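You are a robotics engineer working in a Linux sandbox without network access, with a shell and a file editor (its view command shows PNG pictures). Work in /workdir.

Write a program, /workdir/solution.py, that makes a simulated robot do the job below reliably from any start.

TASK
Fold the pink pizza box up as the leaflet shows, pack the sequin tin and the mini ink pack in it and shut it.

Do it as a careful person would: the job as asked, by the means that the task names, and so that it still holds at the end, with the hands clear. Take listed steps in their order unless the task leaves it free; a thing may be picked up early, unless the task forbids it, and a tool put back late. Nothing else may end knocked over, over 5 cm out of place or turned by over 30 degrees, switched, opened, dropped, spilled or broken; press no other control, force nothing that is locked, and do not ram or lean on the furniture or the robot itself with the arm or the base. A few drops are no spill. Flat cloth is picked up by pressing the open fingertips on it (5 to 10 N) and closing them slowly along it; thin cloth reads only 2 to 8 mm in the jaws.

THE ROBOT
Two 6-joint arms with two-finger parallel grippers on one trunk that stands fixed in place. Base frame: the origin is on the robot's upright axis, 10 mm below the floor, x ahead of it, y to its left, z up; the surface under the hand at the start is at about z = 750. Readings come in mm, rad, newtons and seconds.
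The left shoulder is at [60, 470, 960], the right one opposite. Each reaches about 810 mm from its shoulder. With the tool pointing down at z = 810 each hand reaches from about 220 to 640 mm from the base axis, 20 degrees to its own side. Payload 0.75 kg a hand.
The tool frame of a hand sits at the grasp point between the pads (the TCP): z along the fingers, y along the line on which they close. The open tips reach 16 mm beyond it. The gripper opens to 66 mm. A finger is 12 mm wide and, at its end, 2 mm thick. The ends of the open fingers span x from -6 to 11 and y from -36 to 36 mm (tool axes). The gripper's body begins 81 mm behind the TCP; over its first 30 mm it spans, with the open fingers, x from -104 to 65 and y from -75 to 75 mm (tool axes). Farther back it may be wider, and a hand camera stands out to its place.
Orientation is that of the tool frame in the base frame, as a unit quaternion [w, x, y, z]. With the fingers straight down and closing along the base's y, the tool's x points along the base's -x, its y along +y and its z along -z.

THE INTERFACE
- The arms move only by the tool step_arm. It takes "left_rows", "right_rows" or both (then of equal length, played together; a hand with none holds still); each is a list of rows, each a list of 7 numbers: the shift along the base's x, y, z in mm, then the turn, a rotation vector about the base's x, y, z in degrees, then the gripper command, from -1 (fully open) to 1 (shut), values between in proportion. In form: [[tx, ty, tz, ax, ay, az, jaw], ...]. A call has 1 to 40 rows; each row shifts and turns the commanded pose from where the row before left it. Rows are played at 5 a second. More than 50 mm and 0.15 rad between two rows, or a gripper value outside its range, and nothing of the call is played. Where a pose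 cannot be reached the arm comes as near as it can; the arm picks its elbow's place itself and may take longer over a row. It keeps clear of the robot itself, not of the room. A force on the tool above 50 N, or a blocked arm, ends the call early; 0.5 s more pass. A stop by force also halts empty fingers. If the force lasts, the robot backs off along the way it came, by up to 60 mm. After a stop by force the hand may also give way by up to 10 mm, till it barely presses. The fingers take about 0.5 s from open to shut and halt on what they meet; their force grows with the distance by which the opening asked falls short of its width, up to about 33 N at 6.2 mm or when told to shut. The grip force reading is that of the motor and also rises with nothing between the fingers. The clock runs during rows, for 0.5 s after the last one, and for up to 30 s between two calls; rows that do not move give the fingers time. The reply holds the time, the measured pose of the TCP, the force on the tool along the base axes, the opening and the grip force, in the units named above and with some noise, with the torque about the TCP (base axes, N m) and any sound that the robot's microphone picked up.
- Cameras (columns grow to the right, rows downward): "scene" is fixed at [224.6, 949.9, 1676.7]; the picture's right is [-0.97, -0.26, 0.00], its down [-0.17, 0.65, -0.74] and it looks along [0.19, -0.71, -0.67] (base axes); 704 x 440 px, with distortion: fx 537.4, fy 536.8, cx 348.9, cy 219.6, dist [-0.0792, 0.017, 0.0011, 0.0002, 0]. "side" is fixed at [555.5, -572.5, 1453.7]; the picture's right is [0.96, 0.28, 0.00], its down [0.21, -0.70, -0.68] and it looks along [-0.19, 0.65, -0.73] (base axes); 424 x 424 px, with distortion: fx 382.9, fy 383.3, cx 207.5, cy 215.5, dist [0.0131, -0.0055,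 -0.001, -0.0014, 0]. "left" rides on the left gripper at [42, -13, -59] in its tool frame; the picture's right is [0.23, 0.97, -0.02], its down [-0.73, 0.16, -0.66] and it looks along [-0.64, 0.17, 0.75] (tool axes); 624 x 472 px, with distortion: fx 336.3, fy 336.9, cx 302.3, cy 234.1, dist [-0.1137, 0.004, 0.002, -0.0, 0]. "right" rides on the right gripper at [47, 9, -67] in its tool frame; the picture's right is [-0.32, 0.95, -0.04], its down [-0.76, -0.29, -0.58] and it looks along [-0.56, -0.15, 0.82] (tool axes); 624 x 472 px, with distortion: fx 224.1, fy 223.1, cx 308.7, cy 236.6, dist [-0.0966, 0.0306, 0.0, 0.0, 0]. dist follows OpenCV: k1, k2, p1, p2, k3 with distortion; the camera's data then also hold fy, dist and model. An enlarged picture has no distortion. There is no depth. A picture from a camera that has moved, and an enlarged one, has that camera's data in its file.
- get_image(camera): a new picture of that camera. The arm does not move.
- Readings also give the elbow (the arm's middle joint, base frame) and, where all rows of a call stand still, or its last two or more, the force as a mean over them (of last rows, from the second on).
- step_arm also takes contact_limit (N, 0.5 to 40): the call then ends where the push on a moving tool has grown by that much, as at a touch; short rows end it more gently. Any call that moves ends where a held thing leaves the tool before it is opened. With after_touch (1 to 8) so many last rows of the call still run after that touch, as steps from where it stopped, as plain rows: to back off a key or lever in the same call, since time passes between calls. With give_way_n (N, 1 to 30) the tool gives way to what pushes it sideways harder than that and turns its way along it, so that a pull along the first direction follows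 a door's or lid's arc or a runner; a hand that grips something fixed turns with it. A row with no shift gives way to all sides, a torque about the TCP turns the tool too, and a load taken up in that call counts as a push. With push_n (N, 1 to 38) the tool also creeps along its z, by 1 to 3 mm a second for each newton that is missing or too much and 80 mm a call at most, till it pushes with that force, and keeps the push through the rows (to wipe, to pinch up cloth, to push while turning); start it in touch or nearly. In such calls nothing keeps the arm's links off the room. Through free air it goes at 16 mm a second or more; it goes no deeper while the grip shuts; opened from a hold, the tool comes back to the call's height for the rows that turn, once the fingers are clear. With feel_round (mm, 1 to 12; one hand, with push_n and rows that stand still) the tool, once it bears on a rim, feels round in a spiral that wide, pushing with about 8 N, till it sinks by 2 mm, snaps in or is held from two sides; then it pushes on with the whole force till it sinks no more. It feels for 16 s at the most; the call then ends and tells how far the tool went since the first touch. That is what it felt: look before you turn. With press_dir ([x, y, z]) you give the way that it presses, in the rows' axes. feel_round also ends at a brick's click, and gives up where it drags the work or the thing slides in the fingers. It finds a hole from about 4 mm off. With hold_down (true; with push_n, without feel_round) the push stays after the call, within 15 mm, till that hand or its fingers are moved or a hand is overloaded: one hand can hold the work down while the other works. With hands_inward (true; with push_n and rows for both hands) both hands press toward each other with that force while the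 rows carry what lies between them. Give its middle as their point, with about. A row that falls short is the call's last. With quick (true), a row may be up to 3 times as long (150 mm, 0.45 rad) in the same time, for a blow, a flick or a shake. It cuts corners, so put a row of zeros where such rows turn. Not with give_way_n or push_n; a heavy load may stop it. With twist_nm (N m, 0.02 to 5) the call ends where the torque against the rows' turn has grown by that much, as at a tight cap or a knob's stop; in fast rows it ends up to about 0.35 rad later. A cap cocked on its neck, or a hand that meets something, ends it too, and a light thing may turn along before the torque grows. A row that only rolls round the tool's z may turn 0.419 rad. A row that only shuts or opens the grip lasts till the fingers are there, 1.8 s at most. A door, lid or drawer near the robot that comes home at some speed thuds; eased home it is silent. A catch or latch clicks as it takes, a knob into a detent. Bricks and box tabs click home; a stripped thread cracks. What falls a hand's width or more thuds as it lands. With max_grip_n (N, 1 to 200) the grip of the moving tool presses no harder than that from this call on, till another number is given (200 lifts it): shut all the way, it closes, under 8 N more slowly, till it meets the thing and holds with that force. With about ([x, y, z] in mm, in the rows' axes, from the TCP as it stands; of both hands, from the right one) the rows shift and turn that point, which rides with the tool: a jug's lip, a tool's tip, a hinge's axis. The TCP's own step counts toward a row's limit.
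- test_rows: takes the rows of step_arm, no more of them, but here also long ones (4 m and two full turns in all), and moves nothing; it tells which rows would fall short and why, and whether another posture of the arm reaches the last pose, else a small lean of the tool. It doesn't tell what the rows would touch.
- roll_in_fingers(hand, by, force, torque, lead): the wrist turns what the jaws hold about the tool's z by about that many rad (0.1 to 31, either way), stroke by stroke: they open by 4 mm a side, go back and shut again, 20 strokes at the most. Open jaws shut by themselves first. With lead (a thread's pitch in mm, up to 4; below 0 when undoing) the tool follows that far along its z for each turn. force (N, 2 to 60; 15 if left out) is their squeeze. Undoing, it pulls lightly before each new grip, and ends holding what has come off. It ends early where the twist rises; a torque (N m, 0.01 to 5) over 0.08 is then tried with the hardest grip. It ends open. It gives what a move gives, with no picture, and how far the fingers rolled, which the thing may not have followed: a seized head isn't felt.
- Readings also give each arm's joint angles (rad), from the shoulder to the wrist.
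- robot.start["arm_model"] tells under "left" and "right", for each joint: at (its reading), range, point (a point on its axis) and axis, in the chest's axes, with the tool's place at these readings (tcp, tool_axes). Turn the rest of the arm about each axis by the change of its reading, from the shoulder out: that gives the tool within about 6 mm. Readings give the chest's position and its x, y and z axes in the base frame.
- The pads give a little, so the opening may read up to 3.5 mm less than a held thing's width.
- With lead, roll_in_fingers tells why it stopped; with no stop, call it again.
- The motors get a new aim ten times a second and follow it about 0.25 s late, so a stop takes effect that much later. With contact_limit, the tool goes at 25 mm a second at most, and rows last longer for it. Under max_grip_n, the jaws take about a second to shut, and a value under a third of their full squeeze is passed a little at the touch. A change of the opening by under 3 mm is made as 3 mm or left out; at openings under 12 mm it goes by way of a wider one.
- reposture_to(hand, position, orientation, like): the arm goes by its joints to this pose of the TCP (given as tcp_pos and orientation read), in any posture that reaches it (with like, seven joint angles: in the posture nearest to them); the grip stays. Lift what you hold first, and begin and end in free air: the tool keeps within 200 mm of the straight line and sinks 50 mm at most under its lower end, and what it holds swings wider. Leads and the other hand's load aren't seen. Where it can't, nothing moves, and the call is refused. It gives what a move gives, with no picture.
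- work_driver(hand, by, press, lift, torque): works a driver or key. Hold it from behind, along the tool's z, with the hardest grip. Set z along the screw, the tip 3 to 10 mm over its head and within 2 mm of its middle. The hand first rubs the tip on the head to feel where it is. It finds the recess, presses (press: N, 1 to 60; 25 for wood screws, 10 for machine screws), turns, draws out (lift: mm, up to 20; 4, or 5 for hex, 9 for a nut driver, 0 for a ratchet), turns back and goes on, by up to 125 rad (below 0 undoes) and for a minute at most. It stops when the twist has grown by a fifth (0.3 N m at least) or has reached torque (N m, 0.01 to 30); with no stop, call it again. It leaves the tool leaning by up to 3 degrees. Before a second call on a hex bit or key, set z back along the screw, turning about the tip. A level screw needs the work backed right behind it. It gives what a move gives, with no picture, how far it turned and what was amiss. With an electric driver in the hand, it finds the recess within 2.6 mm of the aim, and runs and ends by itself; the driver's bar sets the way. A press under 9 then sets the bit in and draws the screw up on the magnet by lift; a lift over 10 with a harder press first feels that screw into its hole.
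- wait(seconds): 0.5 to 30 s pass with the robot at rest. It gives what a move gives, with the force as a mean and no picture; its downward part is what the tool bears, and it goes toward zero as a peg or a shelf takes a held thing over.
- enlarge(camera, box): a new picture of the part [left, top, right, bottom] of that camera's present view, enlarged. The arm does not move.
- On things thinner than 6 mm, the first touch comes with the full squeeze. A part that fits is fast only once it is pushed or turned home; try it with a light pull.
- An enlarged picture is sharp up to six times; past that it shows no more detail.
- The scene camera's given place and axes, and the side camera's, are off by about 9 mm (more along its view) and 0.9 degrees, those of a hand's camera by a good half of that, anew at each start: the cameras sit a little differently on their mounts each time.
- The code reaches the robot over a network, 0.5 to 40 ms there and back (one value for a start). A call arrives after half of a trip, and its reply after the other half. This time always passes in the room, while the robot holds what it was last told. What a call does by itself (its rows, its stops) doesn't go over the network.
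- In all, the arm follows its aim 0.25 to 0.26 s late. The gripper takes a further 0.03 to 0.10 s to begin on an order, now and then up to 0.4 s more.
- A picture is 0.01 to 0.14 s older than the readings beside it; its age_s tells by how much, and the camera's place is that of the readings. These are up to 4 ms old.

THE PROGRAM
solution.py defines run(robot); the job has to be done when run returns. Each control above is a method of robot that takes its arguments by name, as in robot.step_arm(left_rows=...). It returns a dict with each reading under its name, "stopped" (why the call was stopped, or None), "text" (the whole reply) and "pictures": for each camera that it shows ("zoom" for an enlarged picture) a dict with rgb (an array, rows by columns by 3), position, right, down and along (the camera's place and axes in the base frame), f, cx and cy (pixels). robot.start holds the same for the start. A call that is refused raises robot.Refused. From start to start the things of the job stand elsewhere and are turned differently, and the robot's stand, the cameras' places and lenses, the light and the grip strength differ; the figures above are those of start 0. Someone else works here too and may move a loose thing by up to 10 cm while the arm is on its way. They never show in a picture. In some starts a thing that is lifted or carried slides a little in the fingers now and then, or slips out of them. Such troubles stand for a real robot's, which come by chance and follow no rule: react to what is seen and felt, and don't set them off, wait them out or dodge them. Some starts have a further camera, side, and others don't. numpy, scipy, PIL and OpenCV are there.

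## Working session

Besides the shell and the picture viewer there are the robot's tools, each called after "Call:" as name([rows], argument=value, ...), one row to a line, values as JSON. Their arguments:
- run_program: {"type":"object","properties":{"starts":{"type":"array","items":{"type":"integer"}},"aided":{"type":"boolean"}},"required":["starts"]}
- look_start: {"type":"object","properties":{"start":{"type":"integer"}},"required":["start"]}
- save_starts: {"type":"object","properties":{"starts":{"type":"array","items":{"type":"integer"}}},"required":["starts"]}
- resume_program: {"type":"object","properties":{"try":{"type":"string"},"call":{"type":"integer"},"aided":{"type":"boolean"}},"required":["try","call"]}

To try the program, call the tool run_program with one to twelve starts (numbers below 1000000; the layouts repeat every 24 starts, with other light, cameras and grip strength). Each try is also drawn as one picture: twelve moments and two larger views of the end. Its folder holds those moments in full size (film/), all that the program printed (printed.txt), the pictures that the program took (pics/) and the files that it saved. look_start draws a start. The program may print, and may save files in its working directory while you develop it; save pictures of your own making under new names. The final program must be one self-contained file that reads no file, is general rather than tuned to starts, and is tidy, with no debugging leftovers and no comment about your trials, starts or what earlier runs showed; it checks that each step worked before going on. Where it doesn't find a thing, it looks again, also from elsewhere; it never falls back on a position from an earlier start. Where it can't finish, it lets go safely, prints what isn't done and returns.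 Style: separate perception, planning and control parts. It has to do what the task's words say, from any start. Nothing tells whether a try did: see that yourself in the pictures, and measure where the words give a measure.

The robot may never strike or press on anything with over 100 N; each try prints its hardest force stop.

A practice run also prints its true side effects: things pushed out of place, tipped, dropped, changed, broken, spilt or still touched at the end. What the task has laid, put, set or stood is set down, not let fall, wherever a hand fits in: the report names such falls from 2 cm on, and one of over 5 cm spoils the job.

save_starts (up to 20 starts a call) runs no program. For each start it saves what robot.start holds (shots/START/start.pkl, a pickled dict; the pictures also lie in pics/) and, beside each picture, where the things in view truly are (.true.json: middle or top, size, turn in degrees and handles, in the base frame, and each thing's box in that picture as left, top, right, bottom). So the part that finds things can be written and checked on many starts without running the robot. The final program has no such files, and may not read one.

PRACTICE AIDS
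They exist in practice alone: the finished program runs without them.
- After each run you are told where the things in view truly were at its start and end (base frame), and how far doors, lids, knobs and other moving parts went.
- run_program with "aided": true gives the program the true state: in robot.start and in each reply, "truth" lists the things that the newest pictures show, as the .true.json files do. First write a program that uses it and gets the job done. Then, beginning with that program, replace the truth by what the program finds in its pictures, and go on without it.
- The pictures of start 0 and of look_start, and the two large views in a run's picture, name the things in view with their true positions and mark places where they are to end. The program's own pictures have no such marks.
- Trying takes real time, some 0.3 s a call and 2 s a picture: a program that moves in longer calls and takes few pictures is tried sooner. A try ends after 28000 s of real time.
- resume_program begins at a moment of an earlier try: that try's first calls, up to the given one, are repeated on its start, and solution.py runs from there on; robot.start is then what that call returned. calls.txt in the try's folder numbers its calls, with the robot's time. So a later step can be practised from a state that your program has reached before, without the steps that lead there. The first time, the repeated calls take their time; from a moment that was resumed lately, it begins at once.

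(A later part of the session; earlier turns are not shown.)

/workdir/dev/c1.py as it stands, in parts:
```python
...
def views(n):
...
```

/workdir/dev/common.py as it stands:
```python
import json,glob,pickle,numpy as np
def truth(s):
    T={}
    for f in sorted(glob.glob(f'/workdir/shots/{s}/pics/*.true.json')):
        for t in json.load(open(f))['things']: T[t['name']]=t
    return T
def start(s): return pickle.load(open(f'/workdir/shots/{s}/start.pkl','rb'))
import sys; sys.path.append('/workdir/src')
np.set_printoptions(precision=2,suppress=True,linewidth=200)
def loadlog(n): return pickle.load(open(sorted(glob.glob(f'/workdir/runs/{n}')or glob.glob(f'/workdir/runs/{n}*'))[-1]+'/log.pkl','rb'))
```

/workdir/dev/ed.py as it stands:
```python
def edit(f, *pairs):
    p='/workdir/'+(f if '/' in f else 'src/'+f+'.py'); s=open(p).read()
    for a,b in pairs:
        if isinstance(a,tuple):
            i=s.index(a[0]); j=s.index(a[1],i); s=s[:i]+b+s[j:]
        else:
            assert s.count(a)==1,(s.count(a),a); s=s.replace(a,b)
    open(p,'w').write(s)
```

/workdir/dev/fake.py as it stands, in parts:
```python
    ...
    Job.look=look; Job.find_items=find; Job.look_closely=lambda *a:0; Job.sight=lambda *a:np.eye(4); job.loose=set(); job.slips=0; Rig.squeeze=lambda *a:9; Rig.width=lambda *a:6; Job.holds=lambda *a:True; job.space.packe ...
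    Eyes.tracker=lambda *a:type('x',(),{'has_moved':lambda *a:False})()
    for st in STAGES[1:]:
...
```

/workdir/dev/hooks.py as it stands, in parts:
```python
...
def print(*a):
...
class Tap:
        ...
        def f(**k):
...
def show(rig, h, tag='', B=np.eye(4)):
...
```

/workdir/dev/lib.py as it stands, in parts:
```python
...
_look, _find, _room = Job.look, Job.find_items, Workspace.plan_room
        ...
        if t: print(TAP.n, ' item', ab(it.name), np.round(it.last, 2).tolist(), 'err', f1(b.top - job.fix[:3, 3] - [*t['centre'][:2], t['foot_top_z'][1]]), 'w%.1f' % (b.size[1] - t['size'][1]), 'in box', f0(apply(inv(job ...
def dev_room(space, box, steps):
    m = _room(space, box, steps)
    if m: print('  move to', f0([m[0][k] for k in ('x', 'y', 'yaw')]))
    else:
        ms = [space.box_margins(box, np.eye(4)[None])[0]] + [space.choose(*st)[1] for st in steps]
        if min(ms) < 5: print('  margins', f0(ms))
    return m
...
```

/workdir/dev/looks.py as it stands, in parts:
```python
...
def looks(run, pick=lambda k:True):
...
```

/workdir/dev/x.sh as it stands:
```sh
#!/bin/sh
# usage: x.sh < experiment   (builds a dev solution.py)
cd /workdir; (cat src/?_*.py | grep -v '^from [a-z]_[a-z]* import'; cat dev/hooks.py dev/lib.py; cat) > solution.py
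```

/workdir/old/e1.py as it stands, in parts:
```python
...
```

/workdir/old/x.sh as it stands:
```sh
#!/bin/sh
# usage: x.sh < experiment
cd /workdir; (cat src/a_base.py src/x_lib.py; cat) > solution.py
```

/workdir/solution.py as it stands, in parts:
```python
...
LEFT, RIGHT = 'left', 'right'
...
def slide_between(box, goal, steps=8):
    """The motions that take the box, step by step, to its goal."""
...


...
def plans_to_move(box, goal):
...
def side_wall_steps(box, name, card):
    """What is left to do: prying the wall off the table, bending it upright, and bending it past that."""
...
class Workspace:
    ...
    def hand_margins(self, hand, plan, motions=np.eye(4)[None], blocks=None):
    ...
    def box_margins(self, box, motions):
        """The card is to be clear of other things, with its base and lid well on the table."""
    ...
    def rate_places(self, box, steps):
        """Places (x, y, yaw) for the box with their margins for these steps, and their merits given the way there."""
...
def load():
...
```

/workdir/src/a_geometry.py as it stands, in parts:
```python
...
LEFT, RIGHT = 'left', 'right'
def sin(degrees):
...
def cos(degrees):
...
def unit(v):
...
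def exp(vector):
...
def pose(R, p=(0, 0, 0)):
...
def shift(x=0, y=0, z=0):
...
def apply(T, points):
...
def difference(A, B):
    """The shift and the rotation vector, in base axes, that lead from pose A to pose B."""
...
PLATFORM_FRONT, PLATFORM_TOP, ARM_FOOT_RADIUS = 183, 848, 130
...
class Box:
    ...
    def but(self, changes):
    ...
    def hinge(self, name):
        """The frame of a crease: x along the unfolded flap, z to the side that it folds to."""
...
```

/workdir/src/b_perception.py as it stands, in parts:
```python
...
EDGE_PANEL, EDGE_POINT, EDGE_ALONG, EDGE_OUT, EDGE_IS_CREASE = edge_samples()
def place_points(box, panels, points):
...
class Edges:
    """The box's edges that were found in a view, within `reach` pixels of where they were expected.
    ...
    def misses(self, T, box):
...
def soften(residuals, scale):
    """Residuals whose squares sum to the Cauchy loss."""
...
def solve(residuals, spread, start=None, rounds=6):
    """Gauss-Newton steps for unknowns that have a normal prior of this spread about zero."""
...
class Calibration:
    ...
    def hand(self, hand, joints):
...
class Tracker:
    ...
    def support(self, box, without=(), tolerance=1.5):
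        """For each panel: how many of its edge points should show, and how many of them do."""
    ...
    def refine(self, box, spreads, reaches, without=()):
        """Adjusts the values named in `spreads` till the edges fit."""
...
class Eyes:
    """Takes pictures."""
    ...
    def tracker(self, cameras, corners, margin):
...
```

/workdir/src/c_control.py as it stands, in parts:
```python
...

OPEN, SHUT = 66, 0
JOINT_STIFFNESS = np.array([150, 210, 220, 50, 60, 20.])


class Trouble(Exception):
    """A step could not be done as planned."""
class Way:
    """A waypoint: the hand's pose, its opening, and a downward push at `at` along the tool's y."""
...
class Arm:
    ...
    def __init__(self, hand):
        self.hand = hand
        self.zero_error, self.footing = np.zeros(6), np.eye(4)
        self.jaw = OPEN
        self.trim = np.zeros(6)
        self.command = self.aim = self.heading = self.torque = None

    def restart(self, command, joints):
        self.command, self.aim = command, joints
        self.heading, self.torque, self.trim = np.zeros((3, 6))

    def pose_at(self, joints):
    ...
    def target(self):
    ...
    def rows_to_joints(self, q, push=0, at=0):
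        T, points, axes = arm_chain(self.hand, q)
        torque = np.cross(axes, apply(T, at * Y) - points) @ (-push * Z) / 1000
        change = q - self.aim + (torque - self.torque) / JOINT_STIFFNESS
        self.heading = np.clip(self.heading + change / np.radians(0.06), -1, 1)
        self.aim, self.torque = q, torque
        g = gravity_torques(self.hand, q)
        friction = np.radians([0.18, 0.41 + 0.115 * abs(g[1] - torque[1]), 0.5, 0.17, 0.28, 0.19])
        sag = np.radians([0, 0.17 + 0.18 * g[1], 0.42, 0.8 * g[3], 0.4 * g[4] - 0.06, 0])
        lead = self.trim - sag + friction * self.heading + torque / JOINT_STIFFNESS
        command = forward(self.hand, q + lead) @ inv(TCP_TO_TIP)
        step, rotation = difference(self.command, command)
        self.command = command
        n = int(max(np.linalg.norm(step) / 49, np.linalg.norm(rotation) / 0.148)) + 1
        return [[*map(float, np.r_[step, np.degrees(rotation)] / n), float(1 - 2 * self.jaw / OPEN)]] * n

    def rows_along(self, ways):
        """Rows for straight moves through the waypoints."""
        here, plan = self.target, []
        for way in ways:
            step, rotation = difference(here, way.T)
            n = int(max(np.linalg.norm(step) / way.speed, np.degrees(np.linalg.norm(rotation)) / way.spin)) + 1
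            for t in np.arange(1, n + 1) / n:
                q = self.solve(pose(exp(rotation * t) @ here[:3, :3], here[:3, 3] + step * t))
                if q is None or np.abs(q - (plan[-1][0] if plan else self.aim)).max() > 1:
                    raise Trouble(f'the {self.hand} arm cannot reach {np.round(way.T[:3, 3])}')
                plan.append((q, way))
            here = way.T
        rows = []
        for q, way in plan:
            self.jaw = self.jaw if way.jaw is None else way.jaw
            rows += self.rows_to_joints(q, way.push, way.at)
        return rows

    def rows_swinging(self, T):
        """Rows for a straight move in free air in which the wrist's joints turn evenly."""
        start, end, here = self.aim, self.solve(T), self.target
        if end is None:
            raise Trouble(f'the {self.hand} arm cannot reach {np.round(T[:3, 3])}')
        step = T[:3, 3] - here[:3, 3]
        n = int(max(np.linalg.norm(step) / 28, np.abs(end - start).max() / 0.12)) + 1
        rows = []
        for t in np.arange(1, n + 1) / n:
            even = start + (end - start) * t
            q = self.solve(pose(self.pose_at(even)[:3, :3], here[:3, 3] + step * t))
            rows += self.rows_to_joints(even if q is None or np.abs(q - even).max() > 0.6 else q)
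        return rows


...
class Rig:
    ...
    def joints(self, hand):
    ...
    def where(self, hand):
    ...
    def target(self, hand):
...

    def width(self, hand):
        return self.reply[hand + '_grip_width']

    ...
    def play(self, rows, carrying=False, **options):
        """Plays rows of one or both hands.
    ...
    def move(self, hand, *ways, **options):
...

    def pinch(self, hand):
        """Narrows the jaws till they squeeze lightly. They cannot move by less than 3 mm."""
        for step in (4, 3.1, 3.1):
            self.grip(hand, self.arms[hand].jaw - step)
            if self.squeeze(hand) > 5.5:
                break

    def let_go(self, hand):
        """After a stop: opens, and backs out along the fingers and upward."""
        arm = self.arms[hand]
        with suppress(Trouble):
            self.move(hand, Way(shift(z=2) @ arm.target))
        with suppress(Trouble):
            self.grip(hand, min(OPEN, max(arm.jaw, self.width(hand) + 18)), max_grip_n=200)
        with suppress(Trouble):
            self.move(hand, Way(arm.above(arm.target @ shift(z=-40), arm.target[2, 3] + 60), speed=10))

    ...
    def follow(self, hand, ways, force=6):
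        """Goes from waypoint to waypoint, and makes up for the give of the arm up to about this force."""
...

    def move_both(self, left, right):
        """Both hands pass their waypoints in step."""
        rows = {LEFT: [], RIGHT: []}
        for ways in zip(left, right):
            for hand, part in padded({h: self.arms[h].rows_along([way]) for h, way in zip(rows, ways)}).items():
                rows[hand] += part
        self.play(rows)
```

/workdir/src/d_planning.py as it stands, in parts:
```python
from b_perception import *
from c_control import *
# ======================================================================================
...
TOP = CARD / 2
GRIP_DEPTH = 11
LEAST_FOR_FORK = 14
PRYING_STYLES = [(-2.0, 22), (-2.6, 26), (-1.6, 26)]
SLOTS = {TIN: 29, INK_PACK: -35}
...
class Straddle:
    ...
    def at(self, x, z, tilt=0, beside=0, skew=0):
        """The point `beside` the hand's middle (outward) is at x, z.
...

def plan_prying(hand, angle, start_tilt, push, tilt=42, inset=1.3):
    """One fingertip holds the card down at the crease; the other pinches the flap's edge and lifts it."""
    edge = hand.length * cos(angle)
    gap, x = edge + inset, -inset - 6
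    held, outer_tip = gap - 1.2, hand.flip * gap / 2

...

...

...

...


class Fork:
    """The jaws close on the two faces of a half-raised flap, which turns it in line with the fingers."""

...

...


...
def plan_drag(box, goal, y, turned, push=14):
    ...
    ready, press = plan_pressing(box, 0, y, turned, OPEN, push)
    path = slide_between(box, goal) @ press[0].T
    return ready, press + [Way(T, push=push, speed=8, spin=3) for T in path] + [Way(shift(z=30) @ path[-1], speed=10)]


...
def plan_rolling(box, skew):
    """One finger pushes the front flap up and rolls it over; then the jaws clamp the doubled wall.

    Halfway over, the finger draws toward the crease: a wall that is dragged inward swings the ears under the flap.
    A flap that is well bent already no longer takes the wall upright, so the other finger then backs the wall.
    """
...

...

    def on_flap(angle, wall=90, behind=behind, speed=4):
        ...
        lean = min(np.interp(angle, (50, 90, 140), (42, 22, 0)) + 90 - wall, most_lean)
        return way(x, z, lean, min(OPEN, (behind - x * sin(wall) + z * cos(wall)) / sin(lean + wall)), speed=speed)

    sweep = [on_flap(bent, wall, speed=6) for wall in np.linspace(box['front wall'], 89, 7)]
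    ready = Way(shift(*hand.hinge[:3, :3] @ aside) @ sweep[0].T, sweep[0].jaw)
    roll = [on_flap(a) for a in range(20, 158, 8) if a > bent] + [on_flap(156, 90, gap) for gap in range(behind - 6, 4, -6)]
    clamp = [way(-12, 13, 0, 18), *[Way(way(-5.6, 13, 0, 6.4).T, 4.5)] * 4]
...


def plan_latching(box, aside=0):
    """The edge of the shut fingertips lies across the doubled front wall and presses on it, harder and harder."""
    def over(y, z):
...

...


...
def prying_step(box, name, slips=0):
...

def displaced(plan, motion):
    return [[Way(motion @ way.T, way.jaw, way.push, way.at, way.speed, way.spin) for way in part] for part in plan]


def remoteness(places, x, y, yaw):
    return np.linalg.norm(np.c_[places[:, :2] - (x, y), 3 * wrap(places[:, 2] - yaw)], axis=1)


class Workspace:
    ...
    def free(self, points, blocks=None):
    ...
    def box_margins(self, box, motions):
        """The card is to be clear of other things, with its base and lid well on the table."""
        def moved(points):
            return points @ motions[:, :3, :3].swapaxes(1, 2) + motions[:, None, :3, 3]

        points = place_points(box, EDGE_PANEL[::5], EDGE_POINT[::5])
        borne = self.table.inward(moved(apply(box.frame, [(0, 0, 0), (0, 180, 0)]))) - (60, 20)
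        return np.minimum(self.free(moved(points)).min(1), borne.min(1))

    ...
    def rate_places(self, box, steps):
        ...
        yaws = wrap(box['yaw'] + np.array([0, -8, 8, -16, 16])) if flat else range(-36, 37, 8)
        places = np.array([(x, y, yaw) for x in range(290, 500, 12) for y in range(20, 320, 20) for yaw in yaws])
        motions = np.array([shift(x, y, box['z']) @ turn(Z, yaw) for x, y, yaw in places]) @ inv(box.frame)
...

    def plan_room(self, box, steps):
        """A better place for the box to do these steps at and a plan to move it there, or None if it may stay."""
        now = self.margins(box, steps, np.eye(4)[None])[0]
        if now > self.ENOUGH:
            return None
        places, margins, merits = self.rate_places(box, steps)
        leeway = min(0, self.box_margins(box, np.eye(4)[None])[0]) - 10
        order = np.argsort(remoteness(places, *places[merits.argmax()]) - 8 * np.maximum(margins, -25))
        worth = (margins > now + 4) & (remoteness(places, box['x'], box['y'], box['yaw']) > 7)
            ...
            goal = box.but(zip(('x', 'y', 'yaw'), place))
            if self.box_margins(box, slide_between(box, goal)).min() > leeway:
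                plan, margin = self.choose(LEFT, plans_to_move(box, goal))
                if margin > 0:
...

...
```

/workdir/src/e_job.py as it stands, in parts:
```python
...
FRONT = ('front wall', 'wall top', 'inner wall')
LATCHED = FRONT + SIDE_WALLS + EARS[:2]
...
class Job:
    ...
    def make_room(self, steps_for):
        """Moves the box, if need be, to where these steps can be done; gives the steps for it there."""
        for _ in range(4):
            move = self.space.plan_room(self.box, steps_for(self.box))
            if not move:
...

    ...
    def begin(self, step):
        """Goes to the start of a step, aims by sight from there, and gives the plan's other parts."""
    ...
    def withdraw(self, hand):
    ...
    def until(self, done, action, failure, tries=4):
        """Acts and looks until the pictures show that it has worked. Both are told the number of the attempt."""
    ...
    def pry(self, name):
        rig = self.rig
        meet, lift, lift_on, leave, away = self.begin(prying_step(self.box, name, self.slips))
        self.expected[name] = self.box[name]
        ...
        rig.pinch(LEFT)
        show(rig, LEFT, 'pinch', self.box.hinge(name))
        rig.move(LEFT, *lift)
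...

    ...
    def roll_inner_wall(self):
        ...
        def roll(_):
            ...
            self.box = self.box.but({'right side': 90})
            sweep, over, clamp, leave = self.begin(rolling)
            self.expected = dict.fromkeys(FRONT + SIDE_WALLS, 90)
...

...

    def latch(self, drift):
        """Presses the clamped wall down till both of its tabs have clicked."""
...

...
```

```bash
cd /workdir/dev; cat looks.py tr.py; sed -n 140,283p ../src/a_geometry.py
```

```text
from common import *
from d_planning import *
ab=lambda n:''.join(w[0] for w in n.split()).upper() if n in HINGES else n
class Look: pass
def looks(run, pick=lambda k:True):
    for d in sorted(glob.glob(f'/workdir/runs/{run}')):
        L=pickle.load(open(d+'/log.pkl','rb')); N=pickle.load(open(d+'/notes.pkl','rb'))
        for note in N:
            if note[0]!='look': continue
            k=Look(); _,n0,k.n,before,k.expected,k.locked,truth,errors,k.levels=note
            k.before,k.truth,k.cal,k.run=Box(before),Box(truth),Calibration(errors),d.split('/')[-1]; k.n-=1
            if not pick(k): continue
            k.views=[]
            for name,a,r in L[n0:k.n+1]:
                if name in('enlarge','get_image'): k.views.append(View(a['camera'],list(r['pictures'].values())[0],last))
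                else: last=r
            k.tracker=lambda views=None,k=k:Tracker(views or k.views[:3],k.cal,k.levels,k.truth.all_corners().mean(0))
            yield k
def errs(b,t,lim=4):
    d={k:wrap(b[k]-t[k]) for k in('x','y','yaw',*HINGES)}
    return ' '.join('%s%+.0f'%(ab(k),v) for k,v in d.items() if abs(v)>(lim if k in HINGES else 2.5))
def draw(view,cal,box,names=PANELS,col=(0,255,0),im=None):
    im=view.rgb.copy() if im is None else im
    for n in names: cv2.polylines(im,[view.project(cal.camera(view),box.corners(n)).astype(np.int32)],True,col,1)
    return im
def tile(ims,c,w):
    h=w*3//4; out=[]
    for a in ims:
        if a.ndim==2: a=cv2.cvtColor(np.clip(a,0,255).astype(np.uint8),cv2.COLOR_GRAY2RGB)
        s=min(w/a.shape[1],h/a.shape[0]); a=cv2.resize(a,None,fx=s,fy=s,interpolation=cv2.INTER_AREA)[:h,:w]; o=np.zeros((h,w,3),np.uint8); o[:a.shape[0],:a.shape[1]]=a; out.append(o)
    while len(out)%c: out.append(out[0]*0)
    cv2.imwrite('/workdir/dev/a.png',np.vstack([np.hstack(out[i:i+c]) for i in range(0,len(out),c)])[:,:,::-1])
"""replays the tracker: tr.py RUNGLOB [from_call]"""
from looks import *
import time
loose={}
for k in looks(sys.argv[1]):
    ls=loose.setdefault(k.run,set()); ls|=set(k.expected)&set(HINGES)
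    if 'inner wall' in ls: ls|={'front wall','wall top'}
    if 'back wall' in ls: ls|=set(hanging_on(['back wall']))
    if k.n<int((sys.argv+['0'])[2]): continue
    t=time.time(); b,q=k.tracker().track(k.before,k.expected,(ls-k.locked) if k.run.startswith('055') else k.locked); e=errs(b,k.truth,3)
    if e or q<0.55: print(k.run,k.n,[ab(x) for x in k.expected],'q%.2f %.0fs'%(q,time.time()-t),e,flush=True)
    return pose(tool, wrist + HAND_LENGTH * tool[:, 2]), points, axes


def forward(hand, q):
    return arm_chain(hand, q)[0]


def inverse(hand, T):
    """The joint angles for poses of the hand. For a pose too far away, the elbow is beyond its limit."""
    x, y, z = np.moveaxis(T[..., :3, 3] - HAND_LENGTH * T[..., :3, 2] - SHOULDER[hand], -1, 0)
    upper, crank = np.linalg.norm(UPPER_ARM), np.arctan2(UPPER_ARM[0], UPPER_ARM[2])
    c = (x * x + y * y + z * z - upper ** 2 - FOREARM ** 2) / (2 * upper * FOREARM)
    bend, waist = np.arccos(np.clip(c, -1, 1)) - np.maximum(c - 1, 0), np.arctan2(y, x)
    lift = np.arctan2(np.hypot(x, y), z) - crank - np.arctan2(FOREARM * np.sin(bend), upper + FOREARM * c)
    fore = Rotation.from_euler('ZY', np.stack([waist, lift + bend + crank], -1).reshape(-1, 2)).as_matrix()
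    M = fore.swapaxes(1, 2).reshape(T[..., :3, :3].shape) @ T[..., :3, :3]
    return np.stack([waist, lift, bend + crank, np.arctan2(M[..., 1, 2], M[..., 0, 2]),
                     np.arccos(np.clip(M[..., 2, 2], -1, 1)), np.arctan2(M[..., 2, 1], -M[..., 2, 0])], -1)


def hand_outline(jaw):
    """Points on the outside of the tapering fingers and of the hand's body."""
    return np.r_[[(x, s * (jaw / 2 + 2 + back / 4), -back) for back in (0, 12, 25, 40, 55, 75) for s in (-1, 1)
                  for x in (-4.3 - 0.21 * back, 7.7 + min(0.51 * back, 22))], HAND_BODY]


def gravity_torques(hand, q):
    T, points, axes = arm_chain(hand, q)
    shoulder, elbow, wrist = points[[0, 2, 3]]
    masses = [(1, (shoulder + elbow) / 2, 0.8), (2, (elbow + wrist) / 2, 0.75),
              (5, wrist + 90 * T[:3, 2] - 12 * T[:3, 0], 0.75)]
    torques = np.zeros(6)
    for last, centre, mass in masses:
        moments = (np.cross(centre - points, -9.81e-3 * mass * Z) * axes).sum(1)
        torques[:last + 1] += moments[:last + 1]
    return torques


def read_joints(reply, hand):
    q = np.delete(np.array(reply[hand + '_joint angles']), 2)
    return q * [-1, 1, 1, -1, 1, -1] if hand == LEFT else q


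def read_tcp(reply, hand):
    w, x, y, z = reply[hand + '_orientation']
    return pose(Rotation.from_quat([x, y, z, w]).as_matrix(), reply[hand + '_tcp_pos'])


# ---- The box. Its frame lies in the middle of the base's card: x across, y toward the lid. ----

CARD = 1.6
WALL = 52.0
HALF_WIDTH, HALF_LENGTH = 81.0, 64.6
SIDES = {'left': -1, 'right': 1}


class Panel:
    """A convex piece of the flat blank. `creases` numbers the edges that are not cut."""

    def __init__(self, parent, pivot, outward, corners, creases):
        self.parent = parent
        self.hinge = shift(*pivot) @ turn(Z, outward)
        self.unhinge = inv(self.hinge)
        self.corners = np.array([(x, y, 0.) for x, y in corners])
        self.edges = np.roll(self.corners, -1, 0) - self.corners
        self.normals = unit(np.cross(self.edges, Z))
        self.normals *= np.sign(self.normals[0] @ (self.corners[0] - self.corners.mean(0)))
        self.cut = [i for i in range(len(corners)) if i not in creases]


def make_panels():
    def strip(parent, y0, half0, y1, half1, creases):
        return Panel(parent, (0, y0), 90 * np.sign(y0),
                     [(-half0, y0), (half0, y0), (half1, y1), (-half1, y1)], creases)

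    panels = {'base': strip(None, -64.6, 81, 64.6, 81, (0, 1, 2, 3)),
              'front wall': strip('base', -64.6, 82.3, -116.6, 82.3, (0, 2)),
              'wall top': strip('front wall', -116.6, 78.7, -121.4, 78.7, (0, 2)),
              'inner wall': strip('wall top', -121.4, 78.7, -171.3, 75.9, (0,)),
              'back wall': strip('base', 64.6, 81.3, 116.7, 81.3, (0, 2)),
              'lid': strip('back wall', 116.7, 77.2, 238.6, 77.2, (0, 1, 2, 3)),
              'lid flap': strip('lid', 238.6, 73.7, 282.7, 61.7, (0,))}
    for side, s in SIDES.items():
        def piece(parent, pivot, outward, corners, creases):
            return Panel(parent, (s * pivot[0], pivot[1]), outward,
                         [(s * x, y) for x, y in corners], creases)
        wall = side + ' side'
        panels[wall] = piece('base', (81, 0), 90 - 90 * s,
                             [(81, -62.3), (81, 62.3), (133, 62.3), (133, -62.3)], (0, 1, 3))
        panels[side + ' front ear'] = piece(wall, (81, -62.3), -90, [
            (83.5, -62.3), (131.7, -62.3), (131.7, -101), (122, -121.6), (83.5, -121.6)], (0,))
        panels[side + ' back ear'] = piece(wall, (81, 62.3), 90, [
            (83.5, 62.3), (131.7, 62.3), (131.7, 99.5), (122, 119), (83.5, 119)], (0,))
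        panels[side + ' lid wing'] = piece('lid', (77.2, 116.7), 90 - 90 * s, [
            (77.2, 233.8), (77.2, 121.6), (86, 123.2), (95.8, 129.2), (105.3, 139.8), (114.3, 153.8),
            (122.9, 170.8), (122.9, 216.3)], (0,))
    return panels


PANELS = make_panels()
HINGES = [name for name in PANELS if name != 'base']
CORNER_COUNTS = np.cumsum([len(panel.corners) for panel in PANELS.values()])


def hanging_on(names):
    """These panels and all that move with them."""
    found = []
    for name in HINGES:
        if name in names or PANELS[name].parent in found:
            found.append(name)
    return found


class Box:
    """Where the box is and how far each crease is folded."""

    def __init__(self, values):
        self.values = {'roll': 0., 'pitch': 0., **dict.fromkeys(HINGES, 0.), **values}
        v = self.values
        self.frame = (shift(v['x'], v['y'], v['z']) @ turn(Z, v['yaw'])
                      @ turn(X, v['pitch']) @ turn(Y, v['roll']))
        self.placed = {'base': self.frame}
        for name in HINGES:
            self.placed[name] = self.hinge(name) @ turn(Y, -v[name]) @ PANELS[name].unhinge

    def __getitem__(self, name):
        return self.values[name]

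    def but(self, changes):
        return Box({**self.values, **dict(changes)})

    def hinge(self, name):
        """The frame of a crease: x along the unfolded flap, z to the side that it folds to."""
        return self.placed[PANELS[name].parent] @ PANELS[name].hinge

    def corners(self, name):
        return apply(self.placed[name], PANELS[name].corners)

    def all_corners(self):
        return np.concatenate([self.corners(name) for name in PANELS])

    @property
    def top(self):
        return self.all_corners()[:, 2].max()
```

```bash
cd /workdir/dev; python3 - <<'E'
from looks import *
ims=[]
for k in looks('058_start8',lambda k:k.n in(126,150,172,201,250,328)):
    t=k.tracker(); out=[]
    for s in t.sights:
        t1=k.tracker(); t1.sights=[s]
        b=t1.refine(k.truth,{'x':9,'y':9,'yaw':3,'z':9},(8,4,2)); e,f=t1.support(b)
        out.append('%s %s q%.2f'%(s[0].camera,np.round([b[x]-k.truth[x] for x in('x','y','z','yaw')],1),f.sum()/e.sum()))
    print(k.n,np.round(np.degrees(k.views[0].joints['left'])),*out)
print({a:np.round(np.r_[np.degrees(b[:3]),b[3:] if 'joints' not in a else np.degrees(b[3:])],1) for a,b in k.cal.errors.items()})
E
```

```text
126 [-15.   5.  89.  12.  89.  81.] left [-0.8 -0.5  0.   0.1] q0.97 right [-2.1 -0.8 -0.1  0. ] q0.97 scene [-1.6 -0.5  0.5  0.2] q0.94
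150 [-15.   6.  89.  12.  89.  81.] left [ 1.2 -0.7  0.9  1.1] q0.97 right [-1.7 -0.3  0.1  0.8] q0.97 scene [-1.2 -0.   0.6  1. ] q0.91
172 [-14.   6.  88.  12.  89.  82.] left [ 0.3 -0.4  0.6  0.3] q0.98 right [-2.1  0.9  2.3  0.4] q0.98 scene [-1.  -0.1  0.5  0.4] q0.94
201 [-3.  5. 89. 12. 87. 93.] left [ 0.9 -1.   0.1  0.6] q0.95 right [-4.9  0.5  1.1  0.4] q0.96 scene [-2.5 -0.9  1.1  0.4] q0.89
250 [-6.  8. 85. 12. 89. 91.] left [-0.3 -0.7  0.2  0.4] q0.95 right [-4.4  1.1  1.   0.3] q0.97 scene [-2.2 -0.4  1.   0.3] q0.91
328 [-3.  5. 90. 12. 87. 93.] left [-1.3 -0.7  0.4  0.4] q0.96 right [-2.7  0.5  1.5  0.3] q0.98 scene [-2.1 -0.1  1.8  0.3] q0.92
{'left': array([-0. , -0.2, -0.1,  0.4,  3.7,  6.1]), 'left joints': array([ 0.5, -0.2,  0.5, -0.5,  1. , -1. ]), 'right': array([ 0.5,  0.1, -0.2, -4.1,  1.2, -1.3]), 'right joints': array([-0.6,  0.2, -0.4,  2.6, -0.7, -2.3]), 'right shoulder': array([ 0.1,  0.1, -0. , -4.3,  2.1,  0.9]), 'scene': array([  0.8,   0.1,   0.5, -18.8,  -7.4, -10.4]), 'side': array([-0.1,  0.1,  0.5, -2.9, -2.8,  2.4])}
```

```bash
cd /workdir/dev; cp -r ../src ../src_058; (python3 tr.py '058_start*' > /tmp/tr_old.txt 2>&1 &) ; sleep 5; cat > /tmp/e.py <<'E'
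from ed import edit
edit('b_perception',("    def scan(self, box, names, afresh):",'''    def align(self, box, without):
        """Shifts each camera by the little that makes its view agree with the box, for the arms have some play."""
        for i, (view, T, scale) in enumerate(self.sights):
            x = np.zeros(3)
            for reach in (6, 3):
                edges = Edges(view, shift(*x) @ T, box, max(1, round(reach * scale)), without)
                x = solve(lambda x: soften(edges.misses(shift(*x) @ T, box) / scale, reach / 4)[edges.outline], (1, 1, 0.3), x)
            self.sights[i] = view, shift(*x) @ T, scale

    def scan(self, box, names, afresh):'''),
("        guesses = [located.but(angles)] + [located.but({name: box[name]","        self.align(located, unsure)\n        guesses = [located.but(angles)] + [located.but({name: box[name]"))
E
PYTHONPATH=. python3 /tmp/e.py; python3 tr.py '058_start*' > /tmp/tr_new.txt 2>&1; sleep 3; cut -c10- /tmp/tr_old.txt | tr -d "'"; echo; cut -c10- /tmp/tr_new.txt| tr -d "'"
```

```text
1 370 [FW, IW] q0.61 11s IW+4
1 382 [x, y, yaw] q0.63 2s RS+4
1 452 [x, y, yaw] q0.62 1s WT+4 IW-3
1 466 [BW] q0.61 3s WT+7 IW-6
1 489 [RLW] q0.67 3s WT-7 IW+7
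1 512 [RLW] q0.73 3s WT-7 IW+7
1 524 [x, y, yaw] q0.66 2s WT-7 IW+7
1 547 [LLW] q0.73 3s WT-7 IW+8 L-3 LF+3
1 560 [LF] q0.66 3s WT-7 IW+8 L-4
1 579 [x, y, yaw] q0.71 1s WT-7 IW+8
1 601 [] q0.70 2s WT-7 IW+8
1 636 [] q0.68 1s WT-7 IW+8
1 670 [BW, L, LF] q0.71 8s WT-7 IW+7 L-4 LF+21 LBE-4 LLW+5 RBE-4 RLW+3
10 136 [RS] q0.53 4s 
10 268 [x, y, yaw] q0.51 2s 
10 289 [RFE] q0.68 2s RFE+6
10 303 [LFE] q0.66 2s RFE+4
10 318 [RBE] q0.64 2s RFE+5
10 333 [LBE] q0.61 2s RFE+8
10 353 [IW] q0.66 4s RFE+8
10 374 [FW, IW] q0.64 10s FW+5 IW-5 RFE+6
10 386 [x, y, yaw] q0.73 2s FW+5 RFE+7
10 430 [FW, WT, IW, RS, LS] q0.65 17s WT+77 IW+19 RFE+7
10 513 [FW, WT, IW, RS, LS] q0.69 14s WT+28 IW-34 LFE+8
10 590 [FW, WT, IW, RS, LS] q0.71 14s WT+87 IW+46 LFE+5
10 602 [x, y, yaw] q0.62 10s FW+4 WT+89 IW+47
10 630 [FW, WT, IW, RS, LS] q0.65 14s FW-9 WT+26 IW+5 LFE+5 RFE+6
13 107 [RS] q0.89 1s RS-4
4 265 [RFE] q0.70 1s RFE+3
4 425 [FW, WT, IW, RS, LS] q0.74 12s WT+18 IW-18
4 449 [BW] q0.44 2s BW-11 LBE-4 RBE-6
4 500 [RLW] q0.60 2s WT-5 IW+6
4 512 [x, y, yaw] q0.61 1s WT-5 IW+6
4 535 [LLW] q0.63 2s WT-5 IW+6 BW-6 L+9 LF-3
4 548 [LF] q0.68 3s WT-5 IW+6 BW-6 L+8
4 571 [x, y, yaw] q0.70 2s WT-5 IW+6 BW-4 L+7 LF-4
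4 593 [] q0.66 1s WT-5 IW+6
4 628 [] q0.65 1s WT-5 IW+6
4 662 [BW, L, LF] q0.72 7s WT-6 IW+6 LF+3 LBE-4 RBE-4
8 172 [LS] q0.71 2s LS+5
8 189 [LS] q0.69 1s LS+7
8 201 [x, y, yaw] q0.58 1s LS+7
8 218 [LS] q0.66 1s LS+10
8 235 [LS] q0.62 2s LS+6
8 250 [LS] q0.64 3s LS+5
8 262 [x, y, yaw] q0.64 1s LS+6
8 279 [LS] q0.60 2s x-4 LS+4
8 296 [LS] q0.65 3s x-3
8 308 [x, y, yaw] q0.59 1s x-3 LS+4

1 370 [FW, IW] q0.76 9s IW+6
1 440 [FW, WT, IW, RS, LS] q0.71 14s WT+3 IW-5
1 452 [x, y, yaw] q0.79 1s WT+4 IW-3
1 466 [BW] q0.76 2s WT+7 IW-6
1 489 [RLW] q0.72 3s WT-7 IW+7
1 512 [RLW] q0.78 3s WT-7 IW+7
1 524 [x, y, yaw] q0.76 2s WT-7 IW+7
1 547 [LLW] q0.75 3s WT-7 IW+8
1 560 [LF] q0.74 4s WT-7 IW+8
1 579 [x, y, yaw] q0.74 2s WT-7 IW+8
1 601 [] q0.70 1s WT-7 IW+8
1 636 [] q0.68 1s WT-7 IW+8
1 670 [BW, L, LF] q0.67 7s WT-7 IW+7 BW+4 L-6 LF+3 LBE-4 LLW+5 RBE-5 RLW+3
10 289 [RFE] q0.74 2s RFE+4
10 303 [LFE] q0.71 2s RFE+5
10 318 [RBE] q0.71 2s RFE+3
10 333 [LBE] q0.71 2s RFE+5
10 353 [IW] q0.77 5s RFE+7
10 374 [FW, IW] q0.77 10s RFE+7
10 386 [x, y, yaw] q0.75 2s FW+5 RFE+5
10 430 [FW, WT, IW, RS, LS] q0.75 17s WT+72 IW-60 LFE+4 RFE+7
10 513 [FW, WT, IW, RS, LS] q0.72 22s WT+91 IW+47 LFE+9
10 590 [FW, WT, IW, RS, LS] q0.75 18s WT+89 IW+48 LFE+4
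10 602 [x, y, yaw] q0.71 10s WT+95 IW+45 RFE+9
10 630 [FW, WT, IW, RS, LS] q0.75 12s FW-11 WT+30 IW+4 LFE+4 RFE+6
4 265 [RFE] q0.76 2s RFE+3
4 425 [FW, WT, IW, RS, LS] q0.75 14s WT+8 IW-7
4 449 [BW] q0.41 2s BW-12 RBE-4
4 500 [RLW] q0.71 2s WT-5 IW+6
4 512 [x, y, yaw] q0.69 2s WT-5 IW+6
4 535 [LLW] q0.71 2s WT-5 IW+6
4 548 [LF] q0.71 2s WT-5 IW+6 BW-5 L+7
4 571 [x, y, yaw] q0.74 1s WT-5 IW+6 BW-3 L+5
4 593 [] q0.69 1s WT-5 IW+6
4 628 [] q0.70 1s WT-5 IW+6
4 662 [BW, L, LF] q0.75 7s WT-6 IW+6 LF-16 LBE-4 RBE-4
8 201 [x, y, yaw] q0.90 1s LS+3
8 279 [LS] q0.92 1s x-4
8 308 [x, y, yaw] q0.94 1s x-3
```

```bash
cd /workdir/dev; cat > st.py <<'E'
from common import *
import os
def state(run):
    cwd=os.getcwd(); os.system('/workdir/dev/x.sh < /workdir/dev/e1.py'); G={'__name__':'sol'}; exec(open('/workdir/solution.py').read(),G)
    f=sorted(glob.glob(f'/workdir/runs/{run}/state*.pkl'),key=lambda f:int(f.split('state')[1][:-4]))[0]
    G['TAP']=0; (job,_),_=G['_U'](open(f,'rb')).load(); return job,{k:v for k,v in G.items() if k not in('print','__name__')}
E
python3 - <<'E'
from st import *
job,G=state('058_start18'); globals().update(G); sp=job.space
print(sp.table.front, np.interp(range(-200,600,100),sp.table.grid[0,:,1],sp.table.leaflet))
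box=job.box.but({'x':476,'y':179,'yaw':27,'left side':80,'right side':30})
steps=side_wall_steps(box,'right side',job.card)
P,M,W=sp.rate_places(box,steps); o=np.argsort(-W)[:5]; print(P[o],M[o])
for p in P[o]:
    goal=box.but(zip(('x','y','yaw'),p)); print(sp.box_margins(box,slide_between(box,goal)).min().round(),[int(sp.hand_margins(LEFT,pl)[0]) for pl in plans_to_move(box,goal)])
E
```

```text
(np.float64(277.5), np.float64(0.24000000000000077)) [628. 636. 664. 696. 708. 756. 752. 792.]
[[398 300  -4]
 [386 280  -4]
 [374 240  -4]
 [398 280   4]
 [386 240   4]] [-12.8 -19.8 -22.2 -22.3 -24.6]
-13.0 [39, -99, 33, -99, 39, 7, 8, 8, 30, 14, 10, 8, 42, 34, 8, 10, 31, 3, -8, -7, 14, -99, -6, -7, 25, -99, -8, -5, 14, -99]
-20.0 [27, -99, 27, -99, 29, 7, 1, 1, 23, 22, 3, 1, 35, 27, 1, 3, 24, 8, -15, -14, 7, -99, -13, -14, 18, 5, -15, -12, 7, -99]
-22.0 [15, -99, 15, -99, 17, 7, -1, 0, 21, 24, 0, 0, 32, 24, -1, 1, 21, 17, -17, -17, 4, 3, -15, -17, 16, 8, -17, -15, 5, -99]
-22.0 [36, -99, 36, -99, 33, 7, 6, 7, 23, 27, 9, 7, 35, 27, 6, 10, 24, 18, -23, -22, -6, -2, -20, -22, 5, -2, -23, -19, -5, -99]
-25.0 [24, -99, 26, -99, 24, 7, 3, 4, 21, 24, 7, 4, 32, 25, 3, 8, 22, 27, -26, -25, -8, -5, -22, -25, 2, -4, -26, -21, -8, 5]
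```

```bash
cd /workdir/dev; cat > /tmp/e.py <<'E'
from ed import edit
edit('c_control',
("        self.jaw = OPEN\n        self.trim = np.zeros(6)\n","        self.jaw, self.push = OPEN, 0\n        self.trim, self.behind = np.zeros((2, 6))\n"),
("""        self.command, self.aim = command, joints
        self.heading, self.torque, self.trim = np.zeros((3, 6))
""","""        self.command, self.aim, self.push = command, joints, 0
        self.heading, self.torque, self.trim, self.behind = np.zeros((4, 6))
"""),
("change = q - self.aim + (torque","change = q - self.aim + self.behind + (torque"),
("        self.aim, self.torque = q, torque\n","        self.aim, self.torque, self.push = q, torque, push\n"),
(('''        """Rows for straight moves through''',"    def rows_swinging"),'''        """Rows for straight moves through the waypoints, in which the push changes gently."""
        here, push, plan = self.target, self.push, []
        for way in ways:
            step, rotation = difference(here, way.T)
            n = int(max(np.linalg.norm(step) / way.speed, np.degrees(np.linalg.norm(rotation)) / way.spin,
                        abs(way.push - push) / PUSH_STEP)) + 1
            for t in np.arange(1, n + 1) / n:
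                q = self.solve(pose(exp(rotation * t) @ here[:3, :3], here[:3, 3] + step * t))
                if q is None or np.abs(q - (plan[-1][0] if plan else self.aim)).max() > 1:
                    raise Trouble(f'the {self.hand} arm cannot reach {np.round(way.T[:3, 3])}')
                push += np.clip(way.push - push, -PUSH_STEP, PUSH_STEP)
                plan.append((q, push, way))
            here = way.T
        rows = []
        for q, push, way in plan:
            self.jaw = self.jaw if way.jaw is None else way.jaw
            rows += self.rows_to_joints(q, push, way.at)
        return rows

'''),
("OPEN, SHUT = 66, 0\n","OPEN, SHUT = 66, 0\nPUSH_STEP = 8.5\n"),
(("    def pinch(self","    def let_go"),""),
(("        for way in ways:\n            self.move(hand, way)","    def move_both"),'''        for way in ways:
            self.move(hand, way)
            arm.behind = arm.aim - self.joints(hand)
            arm.trim = np.clip(arm.trim + 0.6 * arm.behind, -limit, limit)
        arm.behind = np.zeros(6)

    def relax(self, hand):
        self.arms[hand].trim = np.zeros(6)

'''),
("    def width(self, hand):",'''    def miss(self, hand):
        """How far the hand is from its target."""
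        return difference(self.target(hand), self.where(hand))[0]

    def width(self, hand):'''))
edit('d_planning',
("PRYING_STYLES = [(-2.0, 22), (-2.6, 26), (-1.6, 26)]","PRYING_STYLES = [(-2.0, 22, 3.8, 1.5), (-2.6, 26, 4.8, 1.5), (-1.6, 26, 3.3, 3)]"),
(("def plan_prying","class Fork"),'''def plan_prying(hand, angle, start_tilt, push, squeeze, inward, tilt=42, foot=2.5):
    """One fingertip holds the flap down just beyond its crease; the other pinches its edge and lifts it."""
    held = hand.length * cos(angle) - foot
    gap = held + 4

    def way(x, z, tilt, width, jaw=None, push=0, **pace):
        return Way(hand.at(x, z, tilt, -width / 2), jaw, push, -hand.flip * width / 2, **pace)

    def lifting(tilts):
        return [way(foot - inward, TOP + 3 * sin(t), t, held, push=push - max(0, t - 15) / 6) for t in tilts]

    touch, press = ([way(foot, TOP, start_tilt, gap, push=force, speed=3) for force in forces] for forces in ((0, 7, 7), (push, push)))
    pinch = [way(foot - inward, TOP, start_tilt, held, held - squeeze, push)] * 4
    lift = lifting((*np.arange(start_tilt, 0.1, 0.3), 0.5, 1.4, *np.arange(3, 22, 1.5)))
    leave = [way(foot - 2, 6, tilt, held), way(foot - 3, 8, tilt, held, gap + 6), way(foot - 3, 10, tilt * 0.6, gap, spin=4)]
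    away = [way(foot - 3, 14, tilt * 0.45, gap, gap + 6, speed=4), way(foot, 50, 0, gap)]
    return [way(foot, 7, start_tilt, gap, gap)], touch, press + pinch, lift, lifting(np.arange(22, tilt + 0.1, 2)), leave, away


'''),
('''    path = slide_between(box, goal) @ press[0].T
''','''    path = slide_between(box, goal) @ press[0].T
    path[1:, :3, 3] += ARM_GIVE * unit(difference(path[0], path[-1])[0])
'''),
("GRIP_DEPTH = 11\n","GRIP_DEPTH, ARM_GIVE = 11, 7\n"),
('''    Halfway over, the finger draws toward the crease: a wall that is dragged inward swings the ears under the flap.
''','''    Halfway over, the finger holds the wall back, for a wall that is dragged inward swings the ears under the flap.
'''),
("(behind - x * sin(wall) + z * cos(wall)) / sin(lean + wall)), speed=speed)","(behind - x * sin(wall) + z * cos(wall)) / sin(lean + wall)),\n                   push=3 * max(0, sin(angle + wall - 90)), speed=speed)"),
(("    roll = [on_flap(a) for a","def plan_latching"),'''    roll = [on_flap(max(a, bent), np.interp(a, (50, 76, 116, 140), (90, 85, 85, 90))) for a in range(20, 158, 8)]
    narrow = [on_flap(156, 90, gap) for gap in range(behind - 6, 4, -6)]
    clamp = [way(-12, 13, 0, 18), *[Way(way(-5.6, 13, 0, 6.4).T, 4.5)] * 4]
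    leave = [Way(clamp[0].T, 24)] * 3 + [Way(shift(z=60) @ clamp[0].T, speed=12)]
    return [ready], sweep, roll[:7], roll[7:-2], roll[-2:] + narrow, clamp, leave


'''),
("moved(apply(box.frame, [(0, 0, 0), (0, 180, 0)]))) - (60, 20)\n        return np.minimum(self.free(moved(points)).min(1), borne.min(1))",
 "moved(apply(box.frame, [(0, 0, 0), (0, 180, 0)]))) - (45, 15)\n        overhead = points[..., 0] - PLATFORM_FRONT + (8 if box['front wall'] > 80 else np.inf)\n        return np.minimum(np.minimum(self.free(points), overhead).min(1), borne.min(1))"),
("points = place_points(box, EDGE_PANEL[::5], EDGE_POINT[::5])","points = moved(place_points(box, EDGE_PANEL[::5], EDGE_POINT[::5]))"),
('''with its base and lid well on the table."""''','''with its base and lid well on the table.

        Once the tray is made, the lid has to be free to rise past the robot's platform.
        """'''),
("for y in range(20, 320, 20)","for y in range(20, 400, 20)"),
("        leeway = min(0, self.box_margins(box, np.eye(4)[None])[0]) - 10\n",""),
("            if self.box_margins(box, slide_between(box, goal)).min() > leeway:\n","            on_way = self.box_margins(box, slide_between(box, goal))\n            if on_way.min() > min(0, on_way[0], on_way[-1]) - 10:\n"),
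("    def plan_room(self, box, steps):","    def plan_room(self, box, steps, enough):"),
("        if now > self.ENOUGH:\n            return None","        if now > enough:\n            return None"))
edit('e_job',
("        for _ in range(4):\n            move = self.space.plan_room(self.box, steps_for(self.box))","        for enough in (5, 2, -1, -4):\n            move = self.space.plan_room(self.box, steps_for(self.box), enough)"),
(("        meet, lift, lift_on","        show(rig, LEFT, 'pinch'"),'''        touch, *parts = self.begin(prying_step(self.box, name, self.slips))
        self.expected[name] = self.box[name]
        rig.move(LEFT, *touch)
        miss = rig.miss(LEFT) * [1, 1, 0]
        pinch, lift, lift_on, leave, away = displaced(parts, shift(*miss), -miss @ self.box.hinge(name)[:3, 0])
        rig.move(LEFT, *pinch)
'''),
(("            sweep, over, clamp, leave =","    def latch"),'''            before, (sweep, up, over, down, clamp, leave) = self.box, self.begin(rolling)
            self.loose |= {*FRONT}
            self.expected = {'front wall': 50, 'inner wall': 65, 'right side': 82}
            rig.move(RIGHT, *sweep)
            show(rig, RIGHT, 'swept')
            rig.follow(RIGHT, up + over)
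            for _ in range(3):
                show(rig, RIGHT, 'over')
                if rig.miss(RIGHT)[2] < 13:
                    break
                rig.relax(RIGHT)
                rig.move(RIGHT, *over[::-1])
                rig.follow(RIGHT, displaced([over], shift(*-3 * self.box.frame[:3, 1]))[0])
            rig.follow(RIGHT, down)
            rig.relax(RIGHT)
            show(rig, RIGHT, 'rolled')
            rig.move(RIGHT, *clamp)
            rig.move(LEFT, *off)
            show(rig, RIGHT, 'clamped')
            try:
                if 3 < rig.width(RIGHT) < 10 and rig.miss(RIGHT)[2] < 10:
                    self.latch(difference(plan_rolling(self.box, 0)[-2][-1].T, rig.where(RIGHT))[0])
            finally:
                self.box = self.box.but({name: 90 if rig.clicks > clicks else before[name] for name in LATCHED})
                self.expected = {'front wall': 90} if rig.clicks > clicks else self.expected
            rig.move(RIGHT, *leave)
            self.withdraw(RIGHT)

        self.until(lambda _: rig.clicks > clicks and abs(self.box['front wall'] - 90) < 8, roll,
                   'the inner wall does not click into its slots')
        self.box = self.box.but(dict.fromkeys(LATCHED, 90))
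        self.loose -= {*LATCHED}

'''))
edit('d_planning',(("def displaced","def remoteness"),'''def displaced(plan, motion, wider=0):
    return [[Way(motion @ way.T, way.jaw and min(OPEN, way.jaw + wider), way.push, way.at, way.speed, way.spin) for way in part]
            for part in plan]


'''))
edit('dev/lib.py',("def dev_room(space, box, steps):\n    m = _room(space, box, steps)","def dev_room(space, box, steps, enough):\n    m = _room(space, box, steps, enough)"))
edit('dev/fake.py',("    Eyes.tracker=","    for a in job.rig.arms.values(): a.push=0; a.behind=np.zeros(6)\n    Eyes.tracker="))
E
PYTHONPATH=. python3 /tmp/e.py; ./x.sh < e1.py; cd ..; (python3 dev/fake.py '058_start[1248]' > /tmp/f1.txt 2>&1 &); python3 dev/fake.py '058_start1?' '056_start[367]'; cat /tmp/f1.txt
```

```text
3 |side >422 220 20 |fold >362 220 4 |fron |inne >338 160 12 |back >338 160 -4 |fold >374 160 -12 |pack >362 120 -4 |pack |shut
6 |side |fold >374 180 -4 |fron |inne >338 140 4 |back |fold >362 120 -12 |pack |pack |shut
7 |side >302 80 13 >434 220 4 |fold >386 220 4 |fron |inne >374 140 12 |back |fold >374 140 -12 |pack >350 120 -4 |pack |shut
10 |side >434 200 -4 |fold >398 220 -12 |fron |inne >326 160 12 |back >326 160 -4 |fold >374 160 -12 |pack >350 120 -4 |pack |shut
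13 |side >326 220 6 >422 240 20 |fold >338 240 -4 |fron |inne >326 160 12 |back >326 160 -4 |fold >374 160 -12 |pack >338 120 4 |pack |shut
18 |side >470 200 21 >422 380 -36 |fold >410 280 -12 |fron >410 240 -4 |inne >362 120 -4 |back |fold >374 120 -12 |pack |pack |shut
1 |side >338 280 38 >398 300 36 |fold >362 280 4 |fron >314 300 -4 |inne >326 200 28 |back >326 200 -4 |fold >374 200 -12 |pack >290 160 -4 |pack |shut
2 |side >446 300 -4 |fold >422 280 -12 |fron >386 260 -4 |inne >350 160 12 |back |fold >374 160 -12 |pack >374 120 -4 |pack |shut
4 |side >422 100 24 >362 140 20 |fold >362 180 -4 |fron |inne >362 140 4 |back |fold >374 140 -12 |pack |pack |shut
8 |side >470 260 -4 >398 360 -36 |fold >386 280 -4 |fron >386 260 -4 |inne >374 120 4 |back |fold >374 120 -12 |pack |pack |shut
```

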